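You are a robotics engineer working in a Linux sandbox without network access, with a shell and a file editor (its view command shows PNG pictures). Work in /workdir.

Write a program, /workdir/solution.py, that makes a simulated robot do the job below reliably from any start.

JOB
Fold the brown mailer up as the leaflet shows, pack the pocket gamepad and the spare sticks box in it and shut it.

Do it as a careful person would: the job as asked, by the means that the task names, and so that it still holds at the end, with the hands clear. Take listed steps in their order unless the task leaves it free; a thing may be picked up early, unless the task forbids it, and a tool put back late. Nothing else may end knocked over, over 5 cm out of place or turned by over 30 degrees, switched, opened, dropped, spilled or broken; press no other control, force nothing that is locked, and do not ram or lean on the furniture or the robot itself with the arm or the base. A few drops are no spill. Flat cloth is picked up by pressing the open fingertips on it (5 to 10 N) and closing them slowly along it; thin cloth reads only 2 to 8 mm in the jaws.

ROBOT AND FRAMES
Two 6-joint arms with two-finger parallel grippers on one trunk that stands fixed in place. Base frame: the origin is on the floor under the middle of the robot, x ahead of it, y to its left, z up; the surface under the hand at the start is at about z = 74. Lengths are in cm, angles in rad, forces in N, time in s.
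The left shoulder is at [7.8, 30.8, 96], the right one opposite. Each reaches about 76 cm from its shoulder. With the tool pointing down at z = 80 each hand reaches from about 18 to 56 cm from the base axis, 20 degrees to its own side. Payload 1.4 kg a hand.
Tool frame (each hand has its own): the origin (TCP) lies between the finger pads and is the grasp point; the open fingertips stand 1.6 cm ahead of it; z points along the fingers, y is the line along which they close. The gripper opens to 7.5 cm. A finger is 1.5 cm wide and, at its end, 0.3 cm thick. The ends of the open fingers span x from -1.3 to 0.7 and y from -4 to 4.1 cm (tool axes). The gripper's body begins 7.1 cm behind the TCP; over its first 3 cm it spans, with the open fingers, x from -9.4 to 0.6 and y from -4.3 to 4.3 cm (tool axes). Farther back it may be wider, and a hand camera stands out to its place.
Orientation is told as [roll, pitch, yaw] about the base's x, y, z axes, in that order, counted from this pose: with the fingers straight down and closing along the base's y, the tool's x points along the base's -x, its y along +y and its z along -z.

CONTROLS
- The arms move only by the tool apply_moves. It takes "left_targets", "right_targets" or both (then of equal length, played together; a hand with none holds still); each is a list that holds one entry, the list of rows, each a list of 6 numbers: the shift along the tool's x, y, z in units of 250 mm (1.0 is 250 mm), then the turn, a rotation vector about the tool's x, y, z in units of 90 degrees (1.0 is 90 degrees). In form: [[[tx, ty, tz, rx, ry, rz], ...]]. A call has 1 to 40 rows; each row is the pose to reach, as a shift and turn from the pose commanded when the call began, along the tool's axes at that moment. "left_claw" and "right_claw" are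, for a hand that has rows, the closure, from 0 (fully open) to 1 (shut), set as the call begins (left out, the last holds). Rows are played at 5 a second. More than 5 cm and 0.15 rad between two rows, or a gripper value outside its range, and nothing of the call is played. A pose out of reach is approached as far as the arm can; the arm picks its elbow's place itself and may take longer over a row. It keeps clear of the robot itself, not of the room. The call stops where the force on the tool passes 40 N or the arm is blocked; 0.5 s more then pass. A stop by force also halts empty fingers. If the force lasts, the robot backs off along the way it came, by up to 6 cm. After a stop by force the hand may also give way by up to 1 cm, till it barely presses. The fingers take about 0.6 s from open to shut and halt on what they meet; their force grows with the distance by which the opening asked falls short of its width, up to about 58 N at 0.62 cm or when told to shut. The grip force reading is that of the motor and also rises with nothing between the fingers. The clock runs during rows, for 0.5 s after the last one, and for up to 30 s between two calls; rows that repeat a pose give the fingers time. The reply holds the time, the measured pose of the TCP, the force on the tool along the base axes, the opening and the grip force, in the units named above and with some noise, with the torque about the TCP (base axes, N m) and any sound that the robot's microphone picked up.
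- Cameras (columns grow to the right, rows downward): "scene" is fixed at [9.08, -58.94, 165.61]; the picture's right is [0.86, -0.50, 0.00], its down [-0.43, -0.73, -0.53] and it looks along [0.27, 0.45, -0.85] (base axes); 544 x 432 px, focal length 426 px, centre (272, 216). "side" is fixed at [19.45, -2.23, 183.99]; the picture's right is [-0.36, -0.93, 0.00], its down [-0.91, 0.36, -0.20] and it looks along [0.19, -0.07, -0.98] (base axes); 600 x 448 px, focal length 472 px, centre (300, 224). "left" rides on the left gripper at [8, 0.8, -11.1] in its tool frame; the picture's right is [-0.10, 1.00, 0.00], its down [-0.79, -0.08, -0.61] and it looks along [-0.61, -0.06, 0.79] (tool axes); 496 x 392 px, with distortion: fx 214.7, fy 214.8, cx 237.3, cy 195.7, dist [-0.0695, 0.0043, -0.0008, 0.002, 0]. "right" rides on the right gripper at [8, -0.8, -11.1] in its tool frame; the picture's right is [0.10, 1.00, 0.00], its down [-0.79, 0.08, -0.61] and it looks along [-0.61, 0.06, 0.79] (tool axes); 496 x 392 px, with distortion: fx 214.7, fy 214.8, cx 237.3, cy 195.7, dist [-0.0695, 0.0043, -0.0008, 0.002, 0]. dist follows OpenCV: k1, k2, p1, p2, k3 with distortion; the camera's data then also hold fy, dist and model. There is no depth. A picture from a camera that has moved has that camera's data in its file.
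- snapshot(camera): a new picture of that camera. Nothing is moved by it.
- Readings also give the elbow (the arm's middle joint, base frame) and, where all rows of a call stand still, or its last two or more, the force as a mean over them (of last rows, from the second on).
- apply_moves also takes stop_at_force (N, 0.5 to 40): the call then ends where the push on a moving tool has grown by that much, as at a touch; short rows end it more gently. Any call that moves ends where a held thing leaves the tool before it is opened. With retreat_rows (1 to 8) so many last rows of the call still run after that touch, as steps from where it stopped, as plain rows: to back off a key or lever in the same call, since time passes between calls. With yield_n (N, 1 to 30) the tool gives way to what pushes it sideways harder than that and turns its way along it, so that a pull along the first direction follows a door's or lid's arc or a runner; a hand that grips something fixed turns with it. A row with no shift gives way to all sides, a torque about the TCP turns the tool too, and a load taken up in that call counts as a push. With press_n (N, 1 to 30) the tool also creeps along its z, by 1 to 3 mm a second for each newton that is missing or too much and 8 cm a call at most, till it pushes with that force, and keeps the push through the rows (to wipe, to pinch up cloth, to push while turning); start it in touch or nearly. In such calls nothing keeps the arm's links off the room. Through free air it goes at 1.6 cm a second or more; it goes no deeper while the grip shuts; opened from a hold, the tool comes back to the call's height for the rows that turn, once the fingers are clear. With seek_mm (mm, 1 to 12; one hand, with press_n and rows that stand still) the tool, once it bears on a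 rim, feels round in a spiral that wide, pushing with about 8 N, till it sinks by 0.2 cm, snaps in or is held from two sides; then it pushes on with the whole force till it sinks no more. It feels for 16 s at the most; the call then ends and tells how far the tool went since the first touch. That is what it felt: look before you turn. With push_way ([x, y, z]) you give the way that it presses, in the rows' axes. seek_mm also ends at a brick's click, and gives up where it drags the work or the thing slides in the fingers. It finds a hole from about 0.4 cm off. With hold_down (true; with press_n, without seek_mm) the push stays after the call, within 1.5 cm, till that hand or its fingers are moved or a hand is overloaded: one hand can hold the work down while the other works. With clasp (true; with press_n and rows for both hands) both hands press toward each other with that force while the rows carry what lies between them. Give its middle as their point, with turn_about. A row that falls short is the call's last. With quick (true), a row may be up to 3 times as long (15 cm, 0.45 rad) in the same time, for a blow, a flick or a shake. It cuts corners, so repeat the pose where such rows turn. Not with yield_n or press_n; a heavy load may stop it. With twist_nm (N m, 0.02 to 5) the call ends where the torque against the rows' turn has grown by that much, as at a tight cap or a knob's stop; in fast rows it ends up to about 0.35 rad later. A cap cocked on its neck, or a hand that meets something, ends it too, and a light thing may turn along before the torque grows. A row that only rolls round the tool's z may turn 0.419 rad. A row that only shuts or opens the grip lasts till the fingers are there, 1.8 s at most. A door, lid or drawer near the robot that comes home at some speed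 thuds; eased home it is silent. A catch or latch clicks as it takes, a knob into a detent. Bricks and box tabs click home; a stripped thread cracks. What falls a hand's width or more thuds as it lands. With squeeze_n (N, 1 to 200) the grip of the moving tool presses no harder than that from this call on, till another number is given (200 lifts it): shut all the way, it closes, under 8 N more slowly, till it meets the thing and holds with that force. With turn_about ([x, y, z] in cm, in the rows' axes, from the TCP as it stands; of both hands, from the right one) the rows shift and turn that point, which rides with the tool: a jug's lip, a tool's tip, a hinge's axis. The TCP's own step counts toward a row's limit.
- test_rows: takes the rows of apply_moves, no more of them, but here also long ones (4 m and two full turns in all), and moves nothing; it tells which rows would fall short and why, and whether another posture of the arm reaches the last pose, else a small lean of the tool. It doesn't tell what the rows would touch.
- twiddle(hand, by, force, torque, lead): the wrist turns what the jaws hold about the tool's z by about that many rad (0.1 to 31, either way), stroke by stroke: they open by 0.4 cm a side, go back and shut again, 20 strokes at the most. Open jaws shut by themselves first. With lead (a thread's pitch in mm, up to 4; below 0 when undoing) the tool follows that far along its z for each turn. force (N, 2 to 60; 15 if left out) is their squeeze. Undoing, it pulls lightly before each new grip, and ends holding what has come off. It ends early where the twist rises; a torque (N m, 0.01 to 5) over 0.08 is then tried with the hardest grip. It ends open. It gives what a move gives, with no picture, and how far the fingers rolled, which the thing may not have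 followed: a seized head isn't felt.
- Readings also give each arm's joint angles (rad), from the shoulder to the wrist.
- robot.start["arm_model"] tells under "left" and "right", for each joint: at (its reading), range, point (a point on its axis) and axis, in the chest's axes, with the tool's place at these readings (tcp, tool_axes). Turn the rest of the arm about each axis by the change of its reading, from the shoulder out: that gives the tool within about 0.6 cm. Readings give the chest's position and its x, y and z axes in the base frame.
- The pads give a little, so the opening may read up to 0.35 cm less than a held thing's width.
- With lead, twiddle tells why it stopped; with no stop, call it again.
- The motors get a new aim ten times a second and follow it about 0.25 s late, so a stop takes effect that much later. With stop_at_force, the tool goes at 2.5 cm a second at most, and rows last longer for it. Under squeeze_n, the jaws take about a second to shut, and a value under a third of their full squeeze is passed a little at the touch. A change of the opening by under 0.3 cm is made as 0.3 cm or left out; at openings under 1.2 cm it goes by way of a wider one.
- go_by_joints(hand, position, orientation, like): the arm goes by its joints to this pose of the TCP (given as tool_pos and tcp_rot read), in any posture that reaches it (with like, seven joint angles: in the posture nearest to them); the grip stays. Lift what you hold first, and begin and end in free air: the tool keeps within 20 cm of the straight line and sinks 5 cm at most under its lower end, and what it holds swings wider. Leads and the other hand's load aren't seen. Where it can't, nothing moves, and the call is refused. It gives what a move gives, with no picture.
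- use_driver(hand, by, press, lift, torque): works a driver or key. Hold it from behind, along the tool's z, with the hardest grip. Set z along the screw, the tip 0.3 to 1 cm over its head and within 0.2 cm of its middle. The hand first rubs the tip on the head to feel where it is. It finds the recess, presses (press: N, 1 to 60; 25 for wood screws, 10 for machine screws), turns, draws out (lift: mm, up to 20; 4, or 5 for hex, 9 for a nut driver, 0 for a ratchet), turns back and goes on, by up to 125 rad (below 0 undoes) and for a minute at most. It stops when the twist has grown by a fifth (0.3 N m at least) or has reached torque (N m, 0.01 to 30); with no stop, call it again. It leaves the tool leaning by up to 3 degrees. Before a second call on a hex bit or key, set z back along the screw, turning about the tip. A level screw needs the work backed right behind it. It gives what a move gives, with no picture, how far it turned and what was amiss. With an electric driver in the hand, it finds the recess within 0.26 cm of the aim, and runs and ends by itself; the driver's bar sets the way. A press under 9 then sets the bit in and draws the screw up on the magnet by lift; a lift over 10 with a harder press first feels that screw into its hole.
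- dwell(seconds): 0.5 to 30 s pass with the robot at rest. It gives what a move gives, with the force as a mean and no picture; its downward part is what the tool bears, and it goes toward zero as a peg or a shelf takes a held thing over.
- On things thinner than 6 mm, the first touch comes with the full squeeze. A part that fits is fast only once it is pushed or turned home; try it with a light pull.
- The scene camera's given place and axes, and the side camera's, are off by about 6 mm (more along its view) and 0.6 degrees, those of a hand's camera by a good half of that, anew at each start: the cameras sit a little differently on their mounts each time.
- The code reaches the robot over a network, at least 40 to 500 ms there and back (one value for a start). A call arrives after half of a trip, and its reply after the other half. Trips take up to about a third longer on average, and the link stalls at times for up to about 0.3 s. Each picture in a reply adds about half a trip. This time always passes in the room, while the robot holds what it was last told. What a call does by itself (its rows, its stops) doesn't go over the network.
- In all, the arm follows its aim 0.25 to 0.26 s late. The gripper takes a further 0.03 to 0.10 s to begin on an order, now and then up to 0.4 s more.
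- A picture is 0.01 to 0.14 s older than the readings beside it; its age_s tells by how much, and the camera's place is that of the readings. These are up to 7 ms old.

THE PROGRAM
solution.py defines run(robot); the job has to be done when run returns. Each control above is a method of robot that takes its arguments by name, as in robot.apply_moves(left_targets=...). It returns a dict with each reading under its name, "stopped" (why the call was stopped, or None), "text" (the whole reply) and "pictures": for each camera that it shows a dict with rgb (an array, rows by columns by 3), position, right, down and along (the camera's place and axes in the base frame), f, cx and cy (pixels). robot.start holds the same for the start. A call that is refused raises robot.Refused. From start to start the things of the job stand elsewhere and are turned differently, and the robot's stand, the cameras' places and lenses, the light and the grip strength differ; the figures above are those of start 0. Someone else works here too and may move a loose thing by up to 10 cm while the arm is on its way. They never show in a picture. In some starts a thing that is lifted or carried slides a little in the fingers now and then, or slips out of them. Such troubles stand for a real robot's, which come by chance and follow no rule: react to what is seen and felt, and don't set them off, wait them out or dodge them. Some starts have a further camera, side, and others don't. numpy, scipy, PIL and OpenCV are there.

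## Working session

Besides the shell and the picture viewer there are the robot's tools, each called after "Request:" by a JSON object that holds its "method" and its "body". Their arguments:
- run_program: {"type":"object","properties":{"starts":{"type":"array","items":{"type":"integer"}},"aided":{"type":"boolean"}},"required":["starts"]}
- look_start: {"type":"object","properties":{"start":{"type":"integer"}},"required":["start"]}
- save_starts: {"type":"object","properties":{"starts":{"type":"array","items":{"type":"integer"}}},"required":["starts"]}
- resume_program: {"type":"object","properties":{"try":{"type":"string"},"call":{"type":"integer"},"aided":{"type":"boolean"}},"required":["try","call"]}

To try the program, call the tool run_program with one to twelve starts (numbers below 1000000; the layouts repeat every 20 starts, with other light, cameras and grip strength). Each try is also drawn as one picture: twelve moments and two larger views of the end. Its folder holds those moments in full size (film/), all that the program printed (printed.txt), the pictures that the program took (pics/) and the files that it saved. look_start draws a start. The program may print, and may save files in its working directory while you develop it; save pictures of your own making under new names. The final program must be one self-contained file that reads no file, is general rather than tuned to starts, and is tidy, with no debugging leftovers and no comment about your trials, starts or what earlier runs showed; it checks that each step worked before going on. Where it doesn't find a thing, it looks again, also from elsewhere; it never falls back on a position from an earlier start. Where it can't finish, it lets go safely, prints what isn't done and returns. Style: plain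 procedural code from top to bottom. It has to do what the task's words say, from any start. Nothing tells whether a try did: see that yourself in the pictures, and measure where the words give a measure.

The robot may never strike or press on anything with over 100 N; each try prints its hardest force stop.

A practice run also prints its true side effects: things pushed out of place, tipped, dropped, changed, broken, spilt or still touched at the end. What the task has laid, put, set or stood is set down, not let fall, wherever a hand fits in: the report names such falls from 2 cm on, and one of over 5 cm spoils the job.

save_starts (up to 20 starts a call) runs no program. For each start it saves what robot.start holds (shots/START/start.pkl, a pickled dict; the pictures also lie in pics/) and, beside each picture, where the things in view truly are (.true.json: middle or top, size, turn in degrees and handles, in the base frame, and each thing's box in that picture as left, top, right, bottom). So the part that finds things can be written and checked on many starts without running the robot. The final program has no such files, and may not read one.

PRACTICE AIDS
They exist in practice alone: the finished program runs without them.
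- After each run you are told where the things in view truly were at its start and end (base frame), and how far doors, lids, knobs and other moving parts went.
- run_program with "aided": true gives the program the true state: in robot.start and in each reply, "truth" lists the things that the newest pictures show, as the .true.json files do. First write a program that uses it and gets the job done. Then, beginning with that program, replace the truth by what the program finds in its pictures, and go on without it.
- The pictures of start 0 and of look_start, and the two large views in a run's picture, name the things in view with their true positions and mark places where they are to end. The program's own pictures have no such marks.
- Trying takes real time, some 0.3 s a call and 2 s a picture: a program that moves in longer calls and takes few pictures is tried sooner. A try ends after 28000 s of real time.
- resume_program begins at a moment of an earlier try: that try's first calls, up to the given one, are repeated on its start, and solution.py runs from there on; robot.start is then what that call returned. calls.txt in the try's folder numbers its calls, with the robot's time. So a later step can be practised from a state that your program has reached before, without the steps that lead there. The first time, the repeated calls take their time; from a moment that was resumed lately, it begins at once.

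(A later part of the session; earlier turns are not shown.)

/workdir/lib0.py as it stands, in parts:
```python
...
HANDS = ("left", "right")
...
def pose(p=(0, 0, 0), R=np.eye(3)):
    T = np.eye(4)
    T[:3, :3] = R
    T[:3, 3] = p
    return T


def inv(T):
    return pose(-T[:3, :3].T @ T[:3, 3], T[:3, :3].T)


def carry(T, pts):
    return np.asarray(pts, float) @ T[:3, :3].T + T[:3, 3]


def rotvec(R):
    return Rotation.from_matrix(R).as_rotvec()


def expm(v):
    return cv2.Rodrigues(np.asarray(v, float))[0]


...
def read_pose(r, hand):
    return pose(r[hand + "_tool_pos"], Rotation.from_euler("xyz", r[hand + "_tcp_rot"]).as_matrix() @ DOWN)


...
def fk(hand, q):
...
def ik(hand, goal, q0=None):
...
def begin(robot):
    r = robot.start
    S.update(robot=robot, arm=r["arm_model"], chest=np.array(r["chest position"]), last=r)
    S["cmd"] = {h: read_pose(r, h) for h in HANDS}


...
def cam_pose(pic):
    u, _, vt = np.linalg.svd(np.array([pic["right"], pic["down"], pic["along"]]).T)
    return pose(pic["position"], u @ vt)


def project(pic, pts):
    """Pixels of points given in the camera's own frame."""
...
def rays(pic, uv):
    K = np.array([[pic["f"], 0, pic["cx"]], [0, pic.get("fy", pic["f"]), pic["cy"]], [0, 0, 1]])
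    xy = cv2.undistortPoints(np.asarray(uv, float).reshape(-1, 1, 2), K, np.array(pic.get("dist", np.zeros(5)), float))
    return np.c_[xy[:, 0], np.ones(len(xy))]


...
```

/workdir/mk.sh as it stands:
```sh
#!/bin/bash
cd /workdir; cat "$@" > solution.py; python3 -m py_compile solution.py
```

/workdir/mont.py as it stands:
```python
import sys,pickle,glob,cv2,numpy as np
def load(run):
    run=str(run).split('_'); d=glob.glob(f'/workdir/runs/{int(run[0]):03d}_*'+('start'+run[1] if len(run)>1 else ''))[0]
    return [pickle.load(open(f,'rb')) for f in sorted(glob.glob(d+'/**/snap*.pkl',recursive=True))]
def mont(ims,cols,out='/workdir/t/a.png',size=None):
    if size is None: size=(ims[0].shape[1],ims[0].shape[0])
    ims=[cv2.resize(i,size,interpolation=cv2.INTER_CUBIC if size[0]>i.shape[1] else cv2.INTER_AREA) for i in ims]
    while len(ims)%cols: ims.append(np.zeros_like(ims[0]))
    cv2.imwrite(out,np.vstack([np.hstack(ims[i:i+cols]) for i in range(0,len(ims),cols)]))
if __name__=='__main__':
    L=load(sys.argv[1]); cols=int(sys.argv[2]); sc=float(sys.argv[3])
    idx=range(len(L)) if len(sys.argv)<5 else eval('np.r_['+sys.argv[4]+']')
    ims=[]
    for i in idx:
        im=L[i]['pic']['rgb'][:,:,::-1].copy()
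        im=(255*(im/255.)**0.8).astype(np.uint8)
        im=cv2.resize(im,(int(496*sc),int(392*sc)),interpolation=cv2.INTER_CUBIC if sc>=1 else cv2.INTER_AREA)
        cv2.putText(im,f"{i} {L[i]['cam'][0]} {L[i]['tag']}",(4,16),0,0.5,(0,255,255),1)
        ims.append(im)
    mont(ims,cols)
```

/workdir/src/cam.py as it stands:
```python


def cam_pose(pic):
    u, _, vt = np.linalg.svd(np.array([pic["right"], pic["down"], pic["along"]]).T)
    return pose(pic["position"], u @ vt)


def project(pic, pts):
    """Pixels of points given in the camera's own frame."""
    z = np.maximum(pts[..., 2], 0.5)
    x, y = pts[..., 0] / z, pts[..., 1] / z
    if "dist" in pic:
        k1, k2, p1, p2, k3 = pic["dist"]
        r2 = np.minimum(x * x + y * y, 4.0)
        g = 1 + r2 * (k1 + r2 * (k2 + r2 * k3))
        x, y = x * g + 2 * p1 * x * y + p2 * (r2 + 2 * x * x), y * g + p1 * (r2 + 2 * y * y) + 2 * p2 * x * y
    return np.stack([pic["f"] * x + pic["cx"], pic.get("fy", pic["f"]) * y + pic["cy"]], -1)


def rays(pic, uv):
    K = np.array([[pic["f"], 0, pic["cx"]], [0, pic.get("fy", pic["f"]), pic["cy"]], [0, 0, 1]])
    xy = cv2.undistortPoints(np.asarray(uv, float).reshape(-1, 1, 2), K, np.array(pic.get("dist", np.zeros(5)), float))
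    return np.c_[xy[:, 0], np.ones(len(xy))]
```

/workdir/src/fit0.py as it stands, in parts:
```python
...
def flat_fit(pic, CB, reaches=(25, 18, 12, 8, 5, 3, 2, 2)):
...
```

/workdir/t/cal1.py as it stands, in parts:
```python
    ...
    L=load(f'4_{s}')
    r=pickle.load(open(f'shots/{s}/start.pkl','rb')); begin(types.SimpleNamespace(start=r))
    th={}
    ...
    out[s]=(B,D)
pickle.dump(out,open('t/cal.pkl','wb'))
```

```bash
cd /workdir; cat > t/cal2.py <<'EOF'
import sys; sys.path.insert(0,'/workdir')
from lib0 import *
import pickle,types
from scipy.optimize import least_squares
np.set_printoptions(precision=2,suppress=True,linewidth=200)
out=pickle.load(open('t/cal.pkl','rb'))
def grav(h,q):
    T,p,a=fk(h,q)
    coms=[(1,1.4,(p[1]+p[2])/2),(2,1.0,(p[2]+p[3])/2),(3,0.45,(p[3]+p[4])/2),(4,0.4,carry(T,[-4.4,0,-15])),(5,0.65,carry(T,[-3.5,0,-9]))]
    return np.array([sum(a[j]@np.cross((c-p[j])/100,[0,0,-9.81*m]) for k,m,c in coms if k>=j) for j in range(6)])
for s,(B,D) in out.items():
    r=pickle.load(open(f'shots/{s}/start.pkl','rb')); begin(types.SimpleNamespace(start=r))
    for h in HANDS:
        d=[x for x in D if x['h']==h and x['n']>140]
        M=np.mean([inv(fk(h,x['q'])[0])@x['C'] for x in d],0); u,_,vt=np.linalg.svd(M[:3,:3]); M[:3,:3]=u@vt
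        for x in d: x['g']=grav(h,x['q']); x['qq']=ik(h,x['C']@inv(M),x['q'])[0]
        print(s,h,M[:3,3], 'q-qq',np.degrees(np.std([x['q']-x['qq'] for x in d],0)))
        def res(p,raw=False):
            o=[]
            for x in d:
                q=x['q']+np.radians(p[:6]+p[12:18]*x['g']+p[18:24]*np.clip((x['q']-x['qc'])/np.radians(0.2),-1,1)+p[24:30]*np.sign(x['g'])+p[30:36]*(x['q']-[0.7,0.6,1.7,0.7,1.57,0]))
                T=fk(h,q)[0]; Tt=pose(p[36:39],expm(np.radians(p[39:42])))@x['Ct']@inv(M@pose(p[6:9],expm(np.radians(p[9:12]))))
                o.append(np.r_[carry(Tt,[0,0,1.6])-carry(T,[0,0,1.6]),np.degrees(rotvec(Tt[:3,:3]@T[:3,:3].T))*0.3])
            return np.array(o)
        for name,sig in dict(off=[1,1,0,0,0,0,0],grav=[1,1,1,0,0,0,0],back=[1,1,1,1,0,0,0],sg=[1,1,1,1,1,0,0],scale=[1,1,1,1,0,1,0],base=[1,1,1,1,0,0,1]).items():
            sg=np.repeat(sig,6)*np.r_[[3]*6,[.3]*3,[.5]*3,[1]*6,[.3]*6,[.3]*6,[1]*6,[.5]*6]
            idx=np.nonzero(sg)[0]
            def full(z): p=np.zeros(42); p[idx]=z*sg[idx]; return p
            o=least_squares(lambda z:np.r_[res(full(z)).ravel()/0.1,z],np.zeros(len(idx)),max_nfev=5)
            print('  ',name,res(full(o.x)).std(0),*([full(o.x)[i*6:i*6+6] for i in range(7) if sig[i]] if name in('back','base') else []))
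EOF
python3 t/cal2.py
```

```text
12 left [  8.03   0.71 -11.05] q-qq [0.05 0.1  0.17 0.11 0.06 0.05]
   off [0.13 0.14 0.15 0.06 0.08 0.08]
   grav [0.08 0.13 0.13 0.06 0.05 0.08]
   back [0.06 0.1  0.13 0.06 0.04 0.07] [-1.4   0.19 -2.36  0.62 -2.48 -2.42] [-0.48  0.23 -0.49 -0.08 -0.62 -0.05] [ 0.   -0.    0.51  0.46 -0.16 -0.11] [ 0.18 -0.01 -0.11  0.02  0.1   0.11]
   sg [0.06 0.1  0.12 0.06 0.04 0.07]
   scale [0.06 0.09 0.13 0.06 0.04 0.07]
   base [0.04 0.05 0.05 0.03 0.03 0.03] [-1.43  0.27 -0.53  0.18 -3.09 -1.79] [-0.47  0.23 -0.53 -0.15 -0.61 -0.05] [ 0.    0.02  0.24  0.46  0.35 -0.03] [ 0.17  0.03 -0.03  0.02  0.1   0.06] [-1.38 -0.89  0.18 -0.35  0.78  0.59]
12 right [  8.03  -0.79 -11.02] q-qq [0.06 0.07 0.11 0.08 0.06 0.06]
   off [0.08 0.1  0.07 0.05 0.06 0.06]
   grav [0.06 0.09 0.06 0.04 0.03 0.06]
   back [0.04 0.05 0.04 0.03 0.03 0.03] [ 0.4  -0.59 -0.19 -0.31  1.48  2.18] [-0.    0.07  0.14 -0.04 -0.2  -0.08] [0.   0.05 0.11 0.44 0.76 0.15] [ 0.18  0.07 -0.   -0.01  0.07  0.01]
   sg [0.04 0.05 0.04 0.03 0.03 0.03]
   scale [0.04 0.04 0.04 0.03 0.03 0.03]
   base [0.04 0.05 0.04 0.03 0.03 0.03] [ 0.24 -0.79 -0.1   0.05  1.35  2.19] [-0.02  0.11  0.11 -0.   -0.18 -0.05] [-0.    0.07  0.05  0.48  0.73  0.09] [ 0.18  0.07  0.   -0.    0.06  0.02] [-0.28  0.09  0.29  0.05  0.22 -0.14]
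14 left [  7.99   0.83 -11.06] q-qq [0.06 0.07 0.09 0.08 0.04 0.06]
   off [0.08 0.08 0.07 0.04 0.06 0.05]
   grav [0.07 0.07 0.06 0.04 0.04 0.05]
   back [0.06 0.04 0.05 0.04 0.03 0.03] [ 0.38 -1.09  0.79 -1.1   1.67  3.27] [-0.2   0.32 -0.72  0.44  0.08  0.1 ] [-0.    0.07  0.04  0.55  0.37  0.07] [0.16 0.08 0.05 0.02 0.02 0.03]
   sg [0.06 0.04 0.04 0.04 0.03 0.03]
   scale [0.06 0.04 0.05 0.04 0.03 0.03]
   base [0.05 0.04 0.02 0.03 0.03 0.03] [ 0.23 -0.24  0.05 -0.92  1.48  3.35] [-0.16  0.25 -0.63  0.44  0.01  0.01] [0.   0.04 0.07 0.6  0.43 0.08] [0.16 0.06 0.03 0.02 0.03 0.03] [-0.43 -0.34  0.06 -0.12  0.44  0.2 ]
14 right [  8.06  -0.77 -11.04] q-qq [0.04 0.06 0.1  0.08 0.02 0.04]
   off [0.1  0.1  0.1  0.07 0.07 0.07]
   grav [0.09 0.1  0.09 0.06 0.04 0.07]
   back [0.05 0.06 0.08 0.06 0.04 0.07] [-0.37 -0.72  0.56 -1.35 -1.68 -1.75] [-0.07  0.24  0.02 -0.26  0.17  0.12] [0.   0.06 0.06 0.48 0.95 0.19] [ 0.16  0.09  0.05  0.    0.01 -0.02]
   sg [0.04 0.06 0.08 0.06 0.04 0.06]
   scale [0.05 0.05 0.08 0.05 0.04 0.06]
   base [0.03 0.04 0.04 0.03 0.02 0.04] [-0.8   0.24 -0.32 -1.18 -2.11 -1.76] [-0.14  0.26  0.07 -0.16  0.29  0.26] [-0.    0.04  0.08  0.46  0.73  0.04] [ 0.15  0.08  0.02 -0.    0.04  0.02] [-0.6   0.61  0.2   0.31  0.65 -0.23]
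```

```bash
cd /workdir; cat > t/tips.py <<'EOF'
import sys; sys.path.insert(0,'/workdir')
from lib0 import *
from mont import *
import types
np.set_printoptions(precision=2,suppress=True,linewidth=200)
def tip_px(gray,guess):
    x0,y0=int(guess[0])-16,int(guess[1])-16
    g=cv2.resize(gray[y0:y0+36,x0:x0+32].astype(np.float32),None,fx=6,fy=6,interpolation=cv2.INTER_CUBIC)
    lo,hi=np.percentile(g,3),np.median(g[:24])
    if hi<lo+40: return None
    n,lab,st,_=cv2.connectedComponentsWithStats((g<(lo+hi)/2).astype(np.uint8))
    k=1+np.argmax(st[1:,4]); ys,xs=np.nonzero(lab==k)
    if ys.min()==0: return None
    return np.array([x0+(xs[ys<=ys.min()+6].mean()+0.5)/6,y0+ys.min()/6])
res={h:[] for h in HANDS}
for s in range(20):
    r=pickle.load(open(f'shots/{s}/start.pkl','rb'))
    for h in HANDS:
        pic=r['pictures'][h]; M=inv(read_pose(r,h))@cam_pose(pic)
        o=[]
        for sg in (1,-1):
            uv=tip_px(pic['rgb'].max(-1),project(pic,carry(inv(M),[0.4,3.85*sg,1.6])))
            if uv is None: break
            d=M[:3,:3]@rays(pic,uv)[0]; o.append(M[:3,3]+d*(1.6-M[2,3])/d[2])
        if len(o)==2: res[h].append(np.r_[o[0][:2],o[1][:2],o[0][1]-o[1][1]])
        if s<3: print(M[:3,3],pic['f'],pic['cx'],pic['cy'],pic['dist'])
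for h in HANDS: print(h,len(res[h]),np.mean(res[h],0),np.median(res[h],0),np.std(res[h],0))
for s in (12,14):
  L=load(f'4_{s}')
  for h in HANDS:
    ls=[l for l in L if l['cam']==h and l['tag']=='cal']
    g=np.max([l['pic']['rgb'].max(-1) for l in ls],0)
    pic=ls[0]['pic']; M=inv(read_pose(ls[0]['last'],h))@cam_pose(pic)
    o=[]
    for sg in (1,-1):
        uv=tip_px(g,project(pic,carry(inv(M),[0.4,3.85*sg,1.6])))
        o.append(M[:3,:3]@rays(pic,uv)[0])
    # camera place that puts the tips at (0.4,+-3.85,1.6)
    A=np.vstack([np.eye(3)-np.outer(d,d)/(d@d) for d in o]); b=np.concatenate([(np.eye(3)-np.outer(d,d)/(d@d))@[0.4,3.85*sg,1.6] for d,sg in zip(o,(1,-1))])
    c=np.linalg.lstsq(A,b,rcond=None)[0]
    print(s,h,'offset in cam frame',M[:3,:3].T@(c-M[:3,3]))
EOF
python3 t/tips.py
```

```text
[  8.06   0.65 -11.07] 214.7 237.3 195.7 [-0.07  0.   -0.    0.    0.  ]
[  8.    -0.77 -11.  ] 214.7 237.3 195.7 [-0.07  0.   -0.    0.    0.  ]
[  8.14   0.81 -11.04] 214.7 237.3 195.7 [-0.07  0.   -0.    0.    0.  ]
[  8.02  -0.82 -11.01] 214.7 237.3 195.7 [-0.07  0.   -0.    0.    0.  ]
[  7.97   0.73 -11.07] 214.7 237.3 195.7 [-0.07  0.   -0.    0.    0.  ]
[  8.06  -0.74 -10.98] 214.7 237.3 195.7 [-0.07  0.   -0.    0.    0.  ]
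left 13 [ 0.55  3.9   0.51 -3.94  7.84] [ 0.56  4.02  0.52 -3.9   7.81] [0.21 0.34 0.19 0.22 0.3 ]
right 20 [ 0.62  3.99  0.67 -3.98  7.97] [ 0.61  4.    0.7  -4.    7.96] [0.29 0.27 0.3  0.33 0.23]
12 left offset in cam frame [-0.66  0.29 -0.15]
12 right offset in cam frame [-0.16  0.1   0.56]
14 left offset in cam frame [-0.04  0.17 -0.25]
14 right offset in cam frame [0.01 0.4  0.49]
```

```bash
cd /workdir; cat > src/arm.py <<'EOF'
import numpy as np
import cv2
from scipy.spatial.transform import Rotation

HANDS = ("left", "right")
SIDE = {"left": 1, "right": -1}
DOWN = np.diag([-1.0, 1.0, -1.0])
TIP = np.array([0.0, 0.0, 1.6])
JOINTS = [0, 1, 3, 4, 5, 6]
S = {}


class GiveUp(Exception):
    pass


def expm(v):
    return cv2.Rodrigues(np.asarray(v, float))[0]


def rotvec(R):
    return Rotation.from_matrix(R).as_rotvec()


def rot(axis, deg):
    return expm(np.eye(3)["xyz".index(axis)] * np.radians(deg))


def pose(p=(0, 0, 0), R=np.eye(3)):
    T = np.eye(4)
    T[:3, :3] = R
    T[:3, 3] = p
    return T


def inv(T):
    return pose(-T[:3, :3].T @ T[:3, 3], T[:3, :3].T)


def carry(T, pts):
    return np.asarray(pts, float) @ T[:3, :3].T + T[:3, 3]


def blend(A, B, t):
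    """The tool pose part way from A to B, with the fingertips on a straight line."""
    R = A[:3, :3] @ expm(t * rotvec(A[:3, :3].T @ B[:3, :3]))
    return pose(carry(A, TIP) * (1 - t) + carry(B, TIP) * t - R @ TIP, R)


def square(R):
    u, _, vt = np.linalg.svd(R)
    return u @ vt


def read_pose(r, hand):
    return pose(r[hand + "_tool_pos"], Rotation.from_euler("xyz", r[hand + "_tcp_rot"]).as_matrix() @ DOWN)


def fk(hand, q):
    """Tool pose, joint points and joint axes of the ideal arm."""
    m = S["arm"][hand]
    T = pose(S["chest"])
    pts, axes = [], []
    for k in range(6):
        p, a = m["point"][k], m["axis"][k]
        pts.append(T[:3, :3] @ p + T[:3, 3])
        axes.append(T[:3, :3] @ a)
        R = expm(a * (q[k] - m["at"][k]))
        T = T @ pose(p - R @ p, R)
    return T @ m["tool"], np.array(pts), np.array(axes)


def ik(hand, goal, q0=None):
    """Joint angles of the ideal arm for a tool pose, and how far they miss it."""
    lim = S["arm"][hand]["range"]
    if q0 is None:
        w = carry(goal, [-4.4, 0, -16.6]) - S["chest"] - S["arm"][hand]["point"][0]
        q0 = [-SIDE[hand] * np.arctan2(w[1], w[0]), 0.6, 1.7, 0.5, 1.57, 0.0]
    q = np.array(q0, float)
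    for _ in range(40):
        T, pts, axes = fk(hand, q)
        e = np.r_[goal[:3, 3] - T[:3, 3], 15 * rotvec(goal[:3, :3] @ T[:3, :3].T)]
        if np.linalg.norm(e) < 0.005:
            break
        J = np.vstack([np.cross(axes, T[:3, 3] - pts).T, 15 * axes.T])
        d = np.linalg.solve(J.T @ J + 0.5 * np.eye(6), J.T @ e)
        q = np.clip(q + d * min(1, 0.5 / (np.abs(d).max() + 1e-9)), lim[:, 0], lim[:, 1])
    return q, np.linalg.norm(e)


def weight_torques(hand, q):
    T, p, a = fk(hand, q)
    places = np.array([p[0], (p[1] + p[2]) / 2, (p[2] + p[3]) / 2, (p[3] + p[4]) / 2, carry(T, [-4.4, 0, -15]), carry(T, [-3.5, 0, -9])])
    kg = np.array([0, 1.4, 1.0, 0.45, 0.4, 0.65])
    levers = np.array([kg[j:] @ (places[j:] - p[j]) for j in range(6)]) / 100
    return np.sum(a * np.cross(levers, [0, 0, -9.81]), 1)


# An arm's errors: joint offsets, sag per N m, backlash (all in degrees), shift and turn of its foot, turn of its camera.
ERROR_MEAN = np.r_[np.zeros(6), 0, 0.05, 0.08, 0.5, 0.6, 0.1, 0.17, 0.06, 0.03, 0.01, 0.05, 0.02, np.zeros(12)]
ERROR_SPREAD = np.r_[1, 1, 1, 2, 3, 3, 0.01, 0.05, 0.08, 0.12, 0.25, 0.1, [0.04] * 6, [0.7] * 3, [0.5] * 3, [0.4] * 3, [0.05] * 3]


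def joint_errors(hand, q, lean, p):
    return np.radians(p[:6] + p[6:12] * weight_torques(hand, q) + p[12:18] * lean)


def foot_error(p):
    at = np.array([30.0, 0, 75])
    R = expm(np.radians(p[21:24]))
    return pose(at + p[18:21] - R @ at, R)


def true_pose(hand, q, lean=0.0, p=None):
    """Where the tool truly is at these joint readings; lean is the side of the backlash that each joint is on."""
    p = S["errors"][hand] if p is None else p
    return foot_error(p) @ fk(hand, q + joint_errors(hand, q, lean, p))[0]


def joints_for(hand, T, q0=None):
    """The joint readings at which the tool truly is at T."""
    p = S["errors"][hand]
    q, miss = ik(hand, inv(foot_error(p)) @ T, q0)
    return q - joint_errors(hand, q, 0.0, p), miss


def joints(hand):
    return np.array(S["reply"][hand + "_joint angles"])[JOINTS]


def leaning(hand):
    return np.clip((joints(hand) - S["told"][hand]) / np.radians(0.2), -1, 1)


def where(hand):
    return true_pose(hand, joints(hand), leaning(hand))


def begin(robot):
    r = robot.start
    S.update(robot=robot, chest=np.array(r["chest position"]), reply=r, arm={}, errors={}, told={}, aim={}, goal={}, way={}, drag={})
    for h in HANDS:
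        m = r["arm_model"][h]
        axes = np.array(m["axis"])[JOINTS]
        S["arm"][h] = dict(at=np.array(m["at"])[JOINTS], point=np.array(m["point"])[JOINTS], range=np.array(m["range"])[JOINTS],
                           axis=axes / np.linalg.norm(axes, axis=1)[:, None], tool=pose(m["tcp"], square(np.array(m["tool_axes"]).T)))
        S["errors"][h] = ERROR_MEAN.copy()
        S["drag"][h] = np.radians([0.22, 0.85, 0.55, 0.55, 0.42, 0.36])
        start_from_here(h)


def start_from_here(hand):
    S["told"][hand] = S["aim"][hand] = joints(hand)
    S["way"][hand] = np.zeros(6)
    S["goal"][hand] = where(hand)


def jump(hand, T):
    """Go through free air to a pose, by the joints."""
    q, miss = joints_for(hand, T)
    if miss > 0.3:
        raise GiveUp("the %s hand can't reach %s" % (hand, T[:3, 3].round()))
    N = fk(hand, q)[0]
    S["reply"] = S["robot"].go_by_joints(
        hand=hand, position=N[:3, 3].tolist(), like=np.insert(q, 2, 0).tolist(),
        orientation=Rotation.from_matrix(N[:3, :3] @ DOWN).as_euler("xyz").tolist())
    S["told"][hand] = S["aim"][hand] = q
    S["way"][hand] = np.zeros(6)
    S["goal"][hand] = T.copy()


def send(rows, claws, **options):
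    """Play rows of joint angles, the same number for each hand."""
    total = len(next(iter(rows.values())))
    for first in range(0, total, 40):
        args = dict(options)
        for h, qs in rows.items():
            back = inv(fk(h, S["told"][h])[0])
            steps = [back @ fk(h, q)[0] for q in qs[first:first + 40]]
            args[h + "_targets"] = [[np.r_[D[:3, 3] / 25, rotvec(D[:3, :3]) / (np.pi / 2)].tolist() for D in steps]]
            if h in claws and first == 0:
                args[h + "_claw"] = float(claws[h])
        S["reply"] = S["robot"].apply_moves(**args)
        for h, qs in rows.items():
            S["told"][h] = qs[first:first + 40][-1]
        if S["reply"]["stopped"]:
            print("stopped:", S["reply"]["stopped"])
            for h in rows:
                start_from_here(h)
            return False
    return True


def move(paths, claws={}, step=2.0, turn=0.1, rest=0, **options):
    """Take each hand through its list of true poses. Each joint is told a little more than it should do, for its friction."""
    count = max(len(p) for p in paths.values())
    ways = {h: [S["goal"][h]] + list(p) + [p[-1]] * (count - len(p)) for h, p in paths.items()}
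    rows = {h: [] for h in paths}
    for i in range(count):
        parts = 1
        for w in ways.values():
            D = inv(w[i]) @ w[i + 1]
            parts = max(parts, int(np.ceil(np.linalg.norm(D[:3, 3]) / step)), int(np.ceil(np.linalg.norm(rotvec(D[:3, :3])) / turn)))
        for h, w in ways.items():
            for j in range(parts):
                T = blend(w[i], w[i + 1], (j + 1) / parts)
                q, miss = joints_for(h, T, S["aim"][h])
                if miss > 0.5:
                    raise GiveUp("the %s hand can't reach %s" % (h, T[:3, 3].round()))
                S["way"][h] = np.clip(S["way"][h] + (q - S["aim"][h]) / np.radians(0.08), -1, 1)
                S["aim"][h], S["goal"][h] = q, T
                rows[h].append(q + S["way"][h] * (S["drag"][h] + np.radians(S["errors"][h][12:18])))
    return send({h: qs + [qs[-1]] * rest for h, qs in rows.items()}, claws, **options)


def off_goal(hand):
    return carry(where(hand), TIP) - carry(S["goal"][hand], TIP)
EOF
cat > src/calib.py <<'EOF'


def tip_pixel(gray, guess):
    x0, y0 = int(guess[0]) - 16, int(guess[1]) - 16
    g = cv2.resize(gray[y0:y0 + 36, x0:x0 + 32].astype(np.float32), None, fx=6, fy=6, interpolation=cv2.INTER_CUBIC)
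    dark, bright = np.percentile(g, 3), np.median(g[:24])
    _, labels, stats, _ = cv2.connectedComponentsWithStats((g < (dark + bright) / 2).astype(np.uint8))
    ys, xs = np.nonzero(labels == 1 + np.argmax(stats[1:, 4]))
    return np.array([x0 + (xs[ys <= ys.min() + 6].mean() + 0.5) / 6, y0 + ys.min() / 6])


def camera_mount(hand, views):
    """The camera's pose on the tool, from where the open fingertips show in its pictures."""
    M = np.mean([inv(fk(hand, v["q"])[0]) @ cam_pose(v["pic"]) for v in views], 0)
    M[:3, :3] = square(M[:3, :3])
    gray = np.max([v["pic"]["rgb"].max(-1) for v in views], 0)
    A, b = np.zeros((3, 3)), np.zeros(3)
    for tip in ([0.58, 3.93, 1.6], [0.58, -3.93, 1.6]):
        d = M[:3, :3] @ rays(views[0]["pic"], tip_pixel(gray, project(views[0]["pic"], carry(inv(M), tip))))[0]
        across = np.eye(3) - np.outer(d, d) / (d @ d)
        A, b = A + across, b + across @ tip
    return pose(np.linalg.solve(A, b), M[:3, :3])


def flat_pose(x, y, yaw):
    return pose([x, y, 74.0], rot("z", yaw))


def calibrate(views, box):
    """Fit both arms' errors and the blank's place to what the hand cameras saw of the flat blank."""
    mounts = {h: camera_mount(h, views[h]) for h in HANDS}
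    n = len(ERROR_MEAN)

    def misfit(z):
        out = []
        for k, h in enumerate(HANDS):
            p = ERROR_MEAN + ERROR_SPREAD * z[k * n:k * n + n]
            M = mounts[h] @ pose(p[27:30], expm(np.radians(p[24:27])))
            for v in views[h]:
                D = inv(true_pose(h, v["q"], v["lean"], p)) @ flat_pose(*(box + z[-3:])) @ inv(v["seen"]) @ inv(M)
                out.append(np.r_[(carry(D, TIP) - TIP) / 0.06, np.degrees(rotvec(D[:3, :3])) / 0.13])
        return np.concatenate(out)

    z = np.zeros(2 * n + 3)
    prior = np.diag(np.r_[np.ones(2 * n), [0.01] * 3])
    for _ in range(3):
        e = misfit(z)
        J = np.stack([(misfit(z + 0.01 * d) - e) / 0.01 for d in np.eye(len(z))], 1)
        z = z - np.linalg.solve(J.T @ J + prior, J.T @ e + prior @ z)
    S["mount"] = {}
    for k, h in enumerate(HANDS):
        p = S["errors"][h] = ERROR_MEAN + ERROR_SPREAD * z[k * n:k * n + n]
        S["mount"][h] = mounts[h] @ pose(p[27:30], expm(np.radians(p[24:27])))
        S["goal"][h] = true_pose(h, S["aim"][h])
    S["box"] = flat_pose(*(box + z[-3:]))
    return misfit(z).reshape(-1, 6)


def tool(tip, yaw=0, pitch=0, roll=0):
    """A tool pose with the fingertips at a point."""
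    R = rot("z", yaw) @ rot("y", pitch) @ rot("x", roll) @ DOWN
    return pose(np.asarray(tip, float) - R @ TIP, R)
EOF
cat > src/dbg.py <<'EOF'


import pickle, base64, zlib
np.set_printoptions(precision=2, suppress=True, linewidth=200)
LOG = []
SHORT = {"front wall": "front", "back wall": "back", "lid": "lid", "tuck flap": "tuck"}
for _n, _k in (("left", "L"), ("right", "R")):
    SHORT.update({_n + " " + a: b + _k for a, b in {"front ear": "front", "back ear": "back", "outer wall": "outer", "wall top": "top", "inner wall": "inner", "lid wing": "wing"}.items()})


def truth_of(r):
    ang, box = {}, None
    for t in r.get("truth") or []:
        if t["name"] == "brown mailer":
            box = np.r_[t["centre"], t["yaw"] + 90, t["tilt"]]
        elif t["name"][13:] in SHORT and "now" in t:
            ang[SHORT[t["name"][13:]]] = t["now"]
    return box, ang


def tell(tag=""):
    r = S["reply"]
    box, ang = truth_of(r)
    print("%s t=%.0f" % (tag, r["time_s"]), box, " ".join("%s=%.0f" % kv for kv in sorted(ang.items()) if abs(kv[1]) > 0.5),
          "|", *["%s off%s F%s" % (h[0], off_goal(h), np.array(r[h + "_contact_force"]).round(0)) for h in HANDS], *[l for l in r["text"].split("\n") if "sound" in l or "click" in l or "heard" in l])


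def state():
    return {k: v for k, v in S.items() if k not in ("robot", "reply")}


def snap(cam, tag=""):
    r = S["robot"].snapshot(camera=cam)
    LOG.append(dict(tag=tag, cam=cam, pic=r["pictures"][cam], truth=r.get("truth"), last={k: v for k, v in S["reply"].items() if k not in ("pictures", "truth")}, S=state()))
    pickle.dump(LOG[-1], open("snap%03d.pkl" % (len(LOG) - 1), "wb"))
    return r


def mark(name):
    r = S["reply"] = S["robot"].dwell(seconds=0.5)
    pickle.dump(dict(state(), _t=r["time_s"], _n=S["robot"]._n), open("state_%s.pkl" % name, "wb"))
    print("MARK", name, "call", S["robot"]._n, "t", r["time_s"])


def restore(robot):
    S.update(pickle.loads(zlib.decompress(base64.b64decode(SAVED))))
    S.update(robot=robot, reply=robot.start)
    if "time_s" not in robot.start:
        S["reply"] = robot.dwell(seconds=0.5)
EOF
cat > st.py <<'EOF'
import sys,glob,pickle,zlib,base64
run=sys.argv[1].split('_')
d=glob.glob(f'/workdir/runs/{int(run[0]):03d}_*'+('start'+run[1] if len(run)>1 else ''))[0]
b=open(d+f'/state_{sys.argv[2]}.pkl','rb').read()
s=pickle.loads(b); print(d,'call',s['_n'],'t',s['_t'])
open('/workdir/src/saved.py','w').write('\n\nSAVED = "%s"\n'%base64.b64encode(zlib.compress(b)).decode())
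EOF
cat > src/e4.py <<'EOF'


def run(robot):
    begin(robot)
    b = truth_of(robot.start)[0]
    box = np.array([b[0], b[1], b[3]])
    B = flat_pose(*box)
    views = {h: [] for h in HANDS}
    for h in HANDS:
        jump(h, tool((25, 40 * SIDE[h], 92)))
    for h in HANDS:
        s = SIDE[h]
        for p, yaw, pitch, roll in [((2, 6, 12), 0, 0, 0), ((0, 6, 8), -80, -25, 0), ((3, 12, 7), -30, 15, -25), ((-3, 0, 8), -50, 5, 25), ((10, 3, 7), -20, -30, -20), ((-4, 12, 6), 20, 0, -30)]:
            T = B @ tool((p[0], p[1] * s, p[2]), yaw * s, pitch, roll * s)
            jump(h, T)
            send({h: [S["told"][h]]}, {})
            pic = snap(h, "cal")["pictures"][h]
            seen, ok, e, _ = flat_fit(pic, inv(cam_pose(pic)) @ B, (35, 30, 25, 18, 12, 8, 5, 3, 2, 2, 2))
            views[h].append(dict(q=joints(h), lean=leaning(h), pic=pic, seen=seen, lag=joints(h) - S["told"][h]))
            print(ok.sum(), np.degrees(views[h][-1]["lag"]))
        jump(h, tool((28, 25 * s, 88)))
    print(calibrate(views, box))
    print(S["errors"], S["box"], S["mount"])
    mark("cal")
    B = S["box"]
    # tracking test and touch heights
    for h in HANDS:
        s = SIDE[h]
        move({h: [B @ tool((0, 5 * s, 5))]}, {h: 1})
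        tell("free")
        for p in [(2, 5, 5), (2, 7, 5), (2, 7, 3), (0, 7, 3), (0, 6.5, 3), (0, 6.5, 1.5)]:
            move({h: [B @ tool((p[0], p[1] * s, p[2]))]})
            print(p, off_goal(h), np.degrees(joints(h) - S["aim"][h]))
        for z in (0.9, 0.6, 0.3, 0, -0.3, -0.8, -1.5):
            move({h: [B @ tool((0, 6.5 * s, z))]}, rest=1)
            print(z, carry(inv(B) @ where(h), TIP), S["reply"][h + "_contact_force"])
        snap(h, "touch")
        move({h: [B @ tool((0, 6.5 * s, 3)), B @ tool((0, 20 * s, 10))]})
    mark("touched")
EOF
./mk.sh src/arm.py src/cam.py src/model.py src/fit0.py src/calib.py src/dbg.py src/e4.py
```

```text
(no output)
```

Request:
{"method": "run_program", "body": {"starts": [12], "aided": true}}

```text
start 12: the program ran to its end; ended at 89 s after 74 calls; force stops 0; side effects: none; picture: runs/005_start12/film.png
truly, at the start (base frame, cm): brown mailer middle [32.8, -0.5, 74.1], turned -87.0 degrees; pocket gamepad middle [43.8, 21.8, 74.8], turned -158.0 degrees; brown mailer inside top [33.2, -0.5, 74.3], turned -87.0 degrees; spare sticks box middle [45.4, -32.0, 75.0], turned -119.0 degrees; brown mailer right wall top middle [33.5, -17.0, 74.1], turned to 0.0 degrees (shut 90.0, open 0.0); brown mailer right inner wall middle [33.6, -20.4, 74.1], turned to 0.0 degrees (shut 90.0, open 0.0); brown mailer left wall top middle [32.0, 15.9, 74.1], turned to 0.0 degrees (shut 90.0, open 0.0); brown mailer right outer wall middle [33.3, -13.5, 74.1], turned to -0.0 degrees (shut 90.0, open 0.0); brown mailer left inner wall middle [31.9, 19.4, 74.1], turned to 0.0 degrees (shut 90.0, open 0.0); brown mailer left outer wall middle [32.2, 12.5, 74.1], turned to -0.0 degrees (shut 90.0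, open 0.0); brown mailer left back ear middle [40.9, 11.8, 74.1], turned to 0.0 degrees (shut 90.0, open 0.0); brown mailer right back ear middle [41.9, -12.1, 74.1], turned to 0.0 degrees (shut 90.0, open 0.0); brown mailer right front ear middle [24.6, -12.9, 74.1], turned to -0.0 degrees (shut 90.0, open 0.0); brown mailer left front ear middle [23.6, 11.1, 74.1], turned to -0.0 degrees (shut 90.0, open 0.0); brown mailer left lid wing middle [49.8, 11.3, 74.1], turned to 0.0 degrees (shut 90.0, open 0.0); brown mailer right lid wing middle [50.7, -10.8, 74.1], turned to 0.0 degrees (shut 90.0, open 0.0)
truly, at the end (base frame, cm): brown mailer middle [32.8, -0.5, 74.1], turned -87.0 degrees; pocket gamepad middle [43.8, 21.8, 74.8], turned -158.0 degrees; brown mailer inside top [33.2, -0.5, 74.3], turned -87.0 degrees; spare sticks box middle [45.4, -32.0, 75.0], turned -119.0 degrees; brown mailer right inner wall middle [33.6, -20.4, 74.2], turned to -0.0 degrees (shut 90.0, open 0.0); brown mailer left inner wall middle [31.9, 19.4, 74.2], turned to -0.0 degrees (shut 90.0, open 0.0); brown mailer left wall top middle [32.0, 15.9, 74.2], turned to -0.0 degrees (shut 90.0, open 0.0); brown mailer right wall top middle [33.5, -17.0, 74.2], turned to -0.0 degrees (shut 90.0, open 0.0); brown mailer left outer wall middle [32.2, 12.5, 74.2], turned to 0.0 degrees (shut 90.0, open 0.0); brown mailer right outer wall middle [33.3, -13.5, 74.2], turned to 0.0 degrees (shut 90.0, open 0.0); brown mailer left front ear middle [23.6, 11.1, 74.2], turned to 0.0 degrees (shut 90.0, open 0.0); brown mailer right front ear middle [24.6, -12.9, 74.2], turned to 0.0 degrees (shut 90.0, open 0.0); brown mailer left back ear middle [40.9, 11.8, 74.2], turned to 0.0 degrees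 (shut 90.0, open 0.0); brown mailer right back ear middle [41.9, -12.1, 74.2], turned to 0.0 degrees (shut 90.0, open 0.0); brown mailer left lid wing middle [49.7, 11.3, 74.2], turned to 0.0 degrees (shut 90.0, open 0.0); brown mailer right lid wing middle [50.7, -10.8, 74.2], turned to 0.0 degrees (shut 90.0, open 0.0)
truly, parts that move: brown mailer right wall top turns from 90 (shut) to 0 (open) degrees: 0 at the start, 0 to 0 on the way, -0 at the end; brown mailer right inner wall turns from 90 (shut) to 0 (open) degrees: 0 at the start, 0 to 0 on the way, -0 at the end; brown mailer left wall top turns from 90 (shut) to 0 (open) degrees: 0 at the start, 0 to 0 on the way, -0 at the end; brown mailer right outer wall turns from 90 (shut) to 0 (open) degrees: -0 at the start, -0 to -0 on the way, 0 at the end; brown mailer left inner wall turns from 90 (shut) to 0 (open) degrees: 0 at the start, 0 to 0 on the way, -0 at the end; brown mailer left outer wall turns from 90 (shut) to 0 (open) degrees: -0 at the start, -0 to -0 on the way, 0 at the end; brown mailer left back ear turns from 90 (shut) to 0 (open) degrees: 0 at the start, 0 to 0 on the way, 0 at the end; brown mailer right back ear turns from 90 (shut) to 0 (open) degrees: 0 at the start, 0 to 0 on the way, 0 at the end
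2,  0.03,  0.03,  0.43,  0.2 ,  0.39,  0.19, -0.94,  0.02,  0.02, -0.19, -0.53,
        0.03,  0.  ,  0.02]), 'right': array([ 0.24,  0.16, -0.24, -0.39,  1.2 ,  2.5 ,  0.  ,  0.01,  0.08,  0.54,  0.64,  0.1 ,  0.17,  0.07,  0.03,  0.01,  0.06,  0.03, -0.43, -0.19,  0.17, -0.14, -0.39, -0.01,  0.05, -0.12, -0.28,
        0.01,  0.  , -0.01])} [[ 1.   -0.04  0.   32.35]
 [ 0.04  1.    0.   -0.7 ]
 [ 0.    0.    1.   74.  ]
 [ 0.    0.    0.    1.  ]] {'left': array([[ -0.09,  -0.79,  -0.61,   8.23],
       [  1.  ,  -0.07,  -0.06,   0.06],
       [  0.01,  -0.61,   0.79, -11.61],
       [  0.  ,   0.  ,   0.  ,   1.  ]]), 'right': array([[  0.1 ,  -0.79,  -0.61,   7.92],
       [  1.  ,   0.08,   0.06,  -0.86],
       [  0.  ,  -0.61,   0.79, -10.9 ],
       [  0.  ,   0.  ,   0.  ,   1.  ]])}
MARK cal call 42 t 44.0
free t=47 [32.8 -0.5 74.1  3.   0. ]  | l off[-0.07  0.08 -0.12] F[-3.  3.  0.] r off[-0.25  0.21 -0.56] F[-0.  0. -1.]
(2, 5, 5) [-0.14 -0.03 -0.16] [-0.15  0.    0.51 -0.58 -0.28 -0.16]
(2, 7, 5) [-0.15  0.23 -0.25] [-0.26  0.2   0.32 -0.06  0.04  0.01]
(2, 7, 3) [0.01 0.11 0.06] [-0.18 -0.24  0.38 -0.21  0.04  0.09]
(0, 7, 3) [-0.18  0.25 -0.14] [ 0.03  0.05  0.32  0.09  0.06 -0.04]
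(0, 6.5, 3) [-0.11  0.19 -0.02] [ 0.1  -0.23  0.54 -0.24  0.13 -0.15]
(0, 6.5, 1.5) [-0.21  0.18 -0.28] [ 0.19  0.2   0.58 -0.49  0.07 -0.17]
0.9 [-0.12  6.64  0.77] [0.0, 0.8, 1.3]
0.6 [-0.21  6.72  0.41] [0.5, 0.1, 1.7]
0.3 [-0.17  6.69  0.34] [-0.1, 0.4, 3.9]
0 [-0.14  6.67  0.3 ] [-0.3, 1.2, 6.4]
-0.3 [-0.14  6.67  0.3 ] [-0.6, 2.5, 7.5]
-0.8 [-0.14  6.67  0.3 ] [-0.7, 2.5, 9.3]
-1.5 [-0.16  6.64  0.23] [-0.2, 4.0, 11.9]
free t=69 [32.8 -0.5 74.1  3.   0. ]  | l off[-0.15 -0.03 -0.15] F[ 1. -0. -1.] r off[ 0.09 -0.01 -0.05] F[-3. -2.  0.]
(2, 5, 5) [ 0.05  0.01 -0.16] [-0.17  0.19  0.12 -0.4  -0.02 -0.2 ]
(2, 7, 5) [ 0.01  0.04 -0.45] [-0.12  0.82 -0.29 -0.18 -0.03  0.02]
(2, 7, 3) [ 0.1  -0.1  -0.17] [-0.25  0.36 -0.02 -0.18 -0.03  0.01]
(0, 7, 3) [-0.06 -0.17 -0.36] [ 0.03  0.57 -0.03 -0.04 -0.02  0.06]
(0, 6.5, 3) [-0.08 -0.09 -0.06] [ 0.11  0.14  0.06  0.08 -0.14 -0.04]
(0, 6.5, 1.5) [-0.01  0.05 -0.05] [ 0.21  0.19 -0.02 -0.07 -0.14 -0.05]
0.9 [-0.19 -6.58  0.82] [0.8, 0.4, 0.4]
0.6 [-0.26 -6.63  0.48] [0.0, -0.7, 1.4]
0.3 [-0.22 -6.6   0.34] [-0.5, -0.5, 1.9]
0 [-0.28 -6.65  0.31] [0.2, -0.6, 4.4]
-0.3 [-0.25 -6.63  0.27] [-0.9, -1.3, 6.8]
-0.8 [-0.25 -6.62  0.27] [-1.4, -3.2, 9.7]
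-1.5 [-0.28 -6.64  0.2 ] [-2.7, -3.8, 13.0]
MARK touched call 75 t 88.5
```

```bash
cd /workdir; cut -c1-200 runs/005*/printed.txt
```

```text
271 [ 0.16 -1.    0.83 -0.36 -0.26 -0.44]
236 [-0.27  0.98 -0.76  0.68  0.59  0.41]
198 [ 0.01 -1.18  0.99 -0.88  0.38 -0.7 ]
214 [ 0.33 -0.86  0.68 -0.81 -0.52 -0.32]
196 [-0.    0.83 -0.34  0.47  0.29  0.18]
275 [ 0.25  0.69 -0.57  0.46  0.48 -0.46]
262 [ 0.26 -0.74  0.61 -0.06  0.14 -0.23]
227 [-0.11  1.03 -0.81  0.69  0.72  0.5 ]
195 [ 0.14 -1.06  0.82 -0.81  0.63 -0.21]
224 [ 0.19  1.12 -0.51  0.39 -0.34 -0.04]
159 [-0.44  1.02 -0.43  0.2   0.21  0.34]
268 [ 0.21  0.79 -0.3  -0.08  0.46 -0.27]
[[ 0.51  0.82  0.14 -0.32  0.09  0.04]
 [-0.29  0.6  -0.51  0.61  1.09  0.08]
 [ 0.51 -1.11 -0.22 -0.14 -0.82  0.89]
 [-0.82 -0.41  0.86 -0.35 -0.17 -0.35]
 [-0.44  0.31  0.29  0.71 -0.14 -0.53]
 [ 0.2   0.37 -0.21  0.16  0.06 -0.19]
 [ 0.18 -0.9   0.33  0.02  0.42 -0.07]
 [ 0.64 -0.79 -0.33  0.28  0.47  0.35]
 [ 0.02  0.47 -0.16  0.25 -0.95 -0.56]
 [-0.44  0.81  0.19  0.18  0.21 -0.62]
 [-0.35  0.79  0.09 -0.53 -0.16  0.18]
 [ 0.06 -0.05 -0.25  0.18  0.02  0.7 ]]
{'left': array([-0.7 ,  0.38,  0.35,  0.02, -3.11, -2.47,  0.  ,  0.02,  0.09,  0.57,  0.51,  0.1 ,  0.17,  0.07,  0.03,  0.02,  0.03,  0.03,  0.43,  0.2 ,  0.39,  0.19, -0.94,  0.02,  0.02, -0.19, -0
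        0.03,  0.  ,  0.02]), 'right': array([ 0.24,  0.16, -0.24, -0.39,  1.2 ,  2.5 ,  0.  ,  0.01,  0.08,  0.54,  0.64,  0.1 ,  0.17,  0.07,  0.03,  0.01,  0.06,  0.03, -0.43, -0.19,  0.17, -0.14, 
        0.01,  0.  , -0.01])} [[ 1.   -0.04  0.   32.35]
 [ 0.04  1.    0.   -0.7 ]
 [ 0.    0.    1.   74.  ]
 [ 0.    0.    0.    1.  ]] {'left': array([[ -0.09,  -0.79,  -0.61,   8.23],
       [  1.  ,  -0.07,  -0.06,   0.06],
       [  0.01,  -0.61,   0.79, -11.61],
       [  0.  ,   0.  ,   0.  ,   1.  ]]), 'right': array([[  0.1 ,  -0.79,  -0.61,   7.92],
       [  1.  ,   0.08,   0.06,  -0.86],
       [  0.  ,  -0.61,   0.79, -10.9 ],
       [  0.  ,   0.  ,   0.  ,   1.  ]])}
MARK cal call 42 t 44.0
free t=47 [32.8 -0.5 74.1  3.   0. ]  | l off[-0.07  0.08 -0.12] F[-3.  3.  0.] r off[-0.25  0.21 -0.56] F[-0.  0. -1.]
(2, 5, 5) [-0.14 -0.03 -0.16] [-0.15  0.    0.51 -0.58 -0.28 -0.16]
(2, 7, 5) [-0.15  0.23 -0.25] [-0.26  0.2   0.32 -0.06  0.04  0.01]
(2, 7, 3) [0.01 0.11 0.06] [-0.18 -0.24  0.38 -0.21  0.04  0.09]
(0, 7, 3) [-0.18  0.25 -0.14] [ 0.03  0.05  0.32  0.09  0.06 -0.04]
(0, 6.5, 3) [-0.11  0.19 -0.02] [ 0.1  -0.23  0.54 -0.24  0.13 -0.15]
(0, 6.5, 1.5) [-0.21  0.18 -0.28] [ 0.19  0.2   0.58 -0.49  0.07 -0.17]
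0.9 [-0.12  6.64  0.77] [0.0, 0.8, 1.3]
0.6 [-0.21  6.72  0.41] [0.5, 0.1, 1.7]
0.3 [-0.17  6.69  0.34] [-0.1, 0.4, 3.9]
0 [-0.14  6.67  0.3 ] [-0.3, 1.2, 6.4]
-0.3 [-0.14  6.67  0.3 ] [-0.6, 2.5, 7.5]
-0.8 [-0.14  6.67  0.3 ] [-0.7, 2.5, 9.3]
-1.5 [-0.16  6.64  0.23] [-0.2, 4.0, 11.9]
free t=69 [32.8 -0.5 74.1  3.   0. ]  | l off[-0.15 -0.03 -0.15] F[ 1. -0. -1.] r off[ 0.09 -0.01 -0.05] F[-3. -2.  0.]
(2, 5, 5) [ 0.05  0.01 -0.16] [-0.17  0.19  0.12 -0.4  -0.02 -0.2 ]
(2, 7, 5) [ 0.01  0.04 -0.45] [-0.12  0.82 -0.29 -0.18 -0.03  0.02]
(2, 7, 3) [ 0.1  -0.1  -0.17] [-0.25  0.36 -0.02 -0.18 -0.03  0.01]
(0, 7, 3) [-0.06 -0.17 -0.36] [ 0.03  0.57 -0.03 -0.04 -0.02  0.06]
(0, 6.5, 3) [-0.08 -0.09 -0.06] [ 0.11  0.14  0.06  0.08 -0.14 -0.04]
(0, 6.5, 1.5) [-0.01  0.05 -0.05] [ 0.21  0.19 -0.02 -0.07 -0.14 -0.05]
0.9 [-0.19 -6.58  0.82] [0.8, 0.4, 0.4]
0.6 [-0.26 -6.63  0.48] [0.0, -0.7, 1.4]
0.3 [-0.22 -6.6   0.34] [-0.5, -0.5, 1.9]
0 [-0.28 -6.65  0.31] [0.2, -0.6, 4.4]
-0.3 [-0.25 -6.63  0.27] [-0.9, -1.3, 6.8]
-0.8 [-0.25 -6.62  0.27] [-1.4, -3.2, 9.7]
-1.5 [-0.28 -6.64  0.2 ] [-2.7, -3.8, 13.0]
MARK touched call 75 t 88.5
```

```bash
cd /workdir; python3 st.py 5 cal; cat > src/e5.py <<'EOF'


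import time
def run(robot):
    restore(robot)
    B = S["box"]
    t0 = time.time()
    move({"right": [B @ tool((0, -6, 4), 60, -25)], "left": [B @ tool((-13, 6, 4), -90, -10, 15)]}, {"left": 1, "right": 1}, step=4, turn=0.14)
    print(time.time() - t0)
    move({"right": [B @ tool((0, -6, -1.5), 60, -25)], "left": [B @ tool((-12.9, 6, -0.15), -90, -10, 15)]})
    print(time.time() - t0)
    snap("left"); tell("down")
    move({"left": [B @ tool((-11.0, 6, -0.15), -90, -10, 15)]}, step=0.7)
    tell("push")
    def at(a, r):
        return B @ tool((-5.66 - r * np.cos(np.radians(a)), 6, r * np.sin(np.radians(a))), -90, -10, 15)
    for a in (5, 12, 25, 45):
        move({"left": [at(a, 5.4)]}, step=0.5)
        tell("arc %d" % a)
    print(time.time() - t0)
    snap("left"); snap("right"); snap("scene")
    move({"left": [at(45, 9)]})
    tell("released")
    S["reply"] = robot.dwell(seconds=2); tell("later")
    mark("a")
    print(time.time() - t0)
EOF
cat > mk.sh <<'EOF'
#!/bin/bash
cd /workdir; cat src/arm.py src/cam.py src/model.py src/fit0.py src/calib.py src/dbg.py src/saved.py "$@" > solution.py; python3 -m py_compile solution.py; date
EOF
./mk.sh src/e5.py; grep -n dwell runs/005*/calls.txt
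```

```text
/workdir/runs/005_start12 call 42 t 44.0
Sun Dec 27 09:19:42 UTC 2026
41:41 44.0 s dwell
74:74 88.5 s dwell
```

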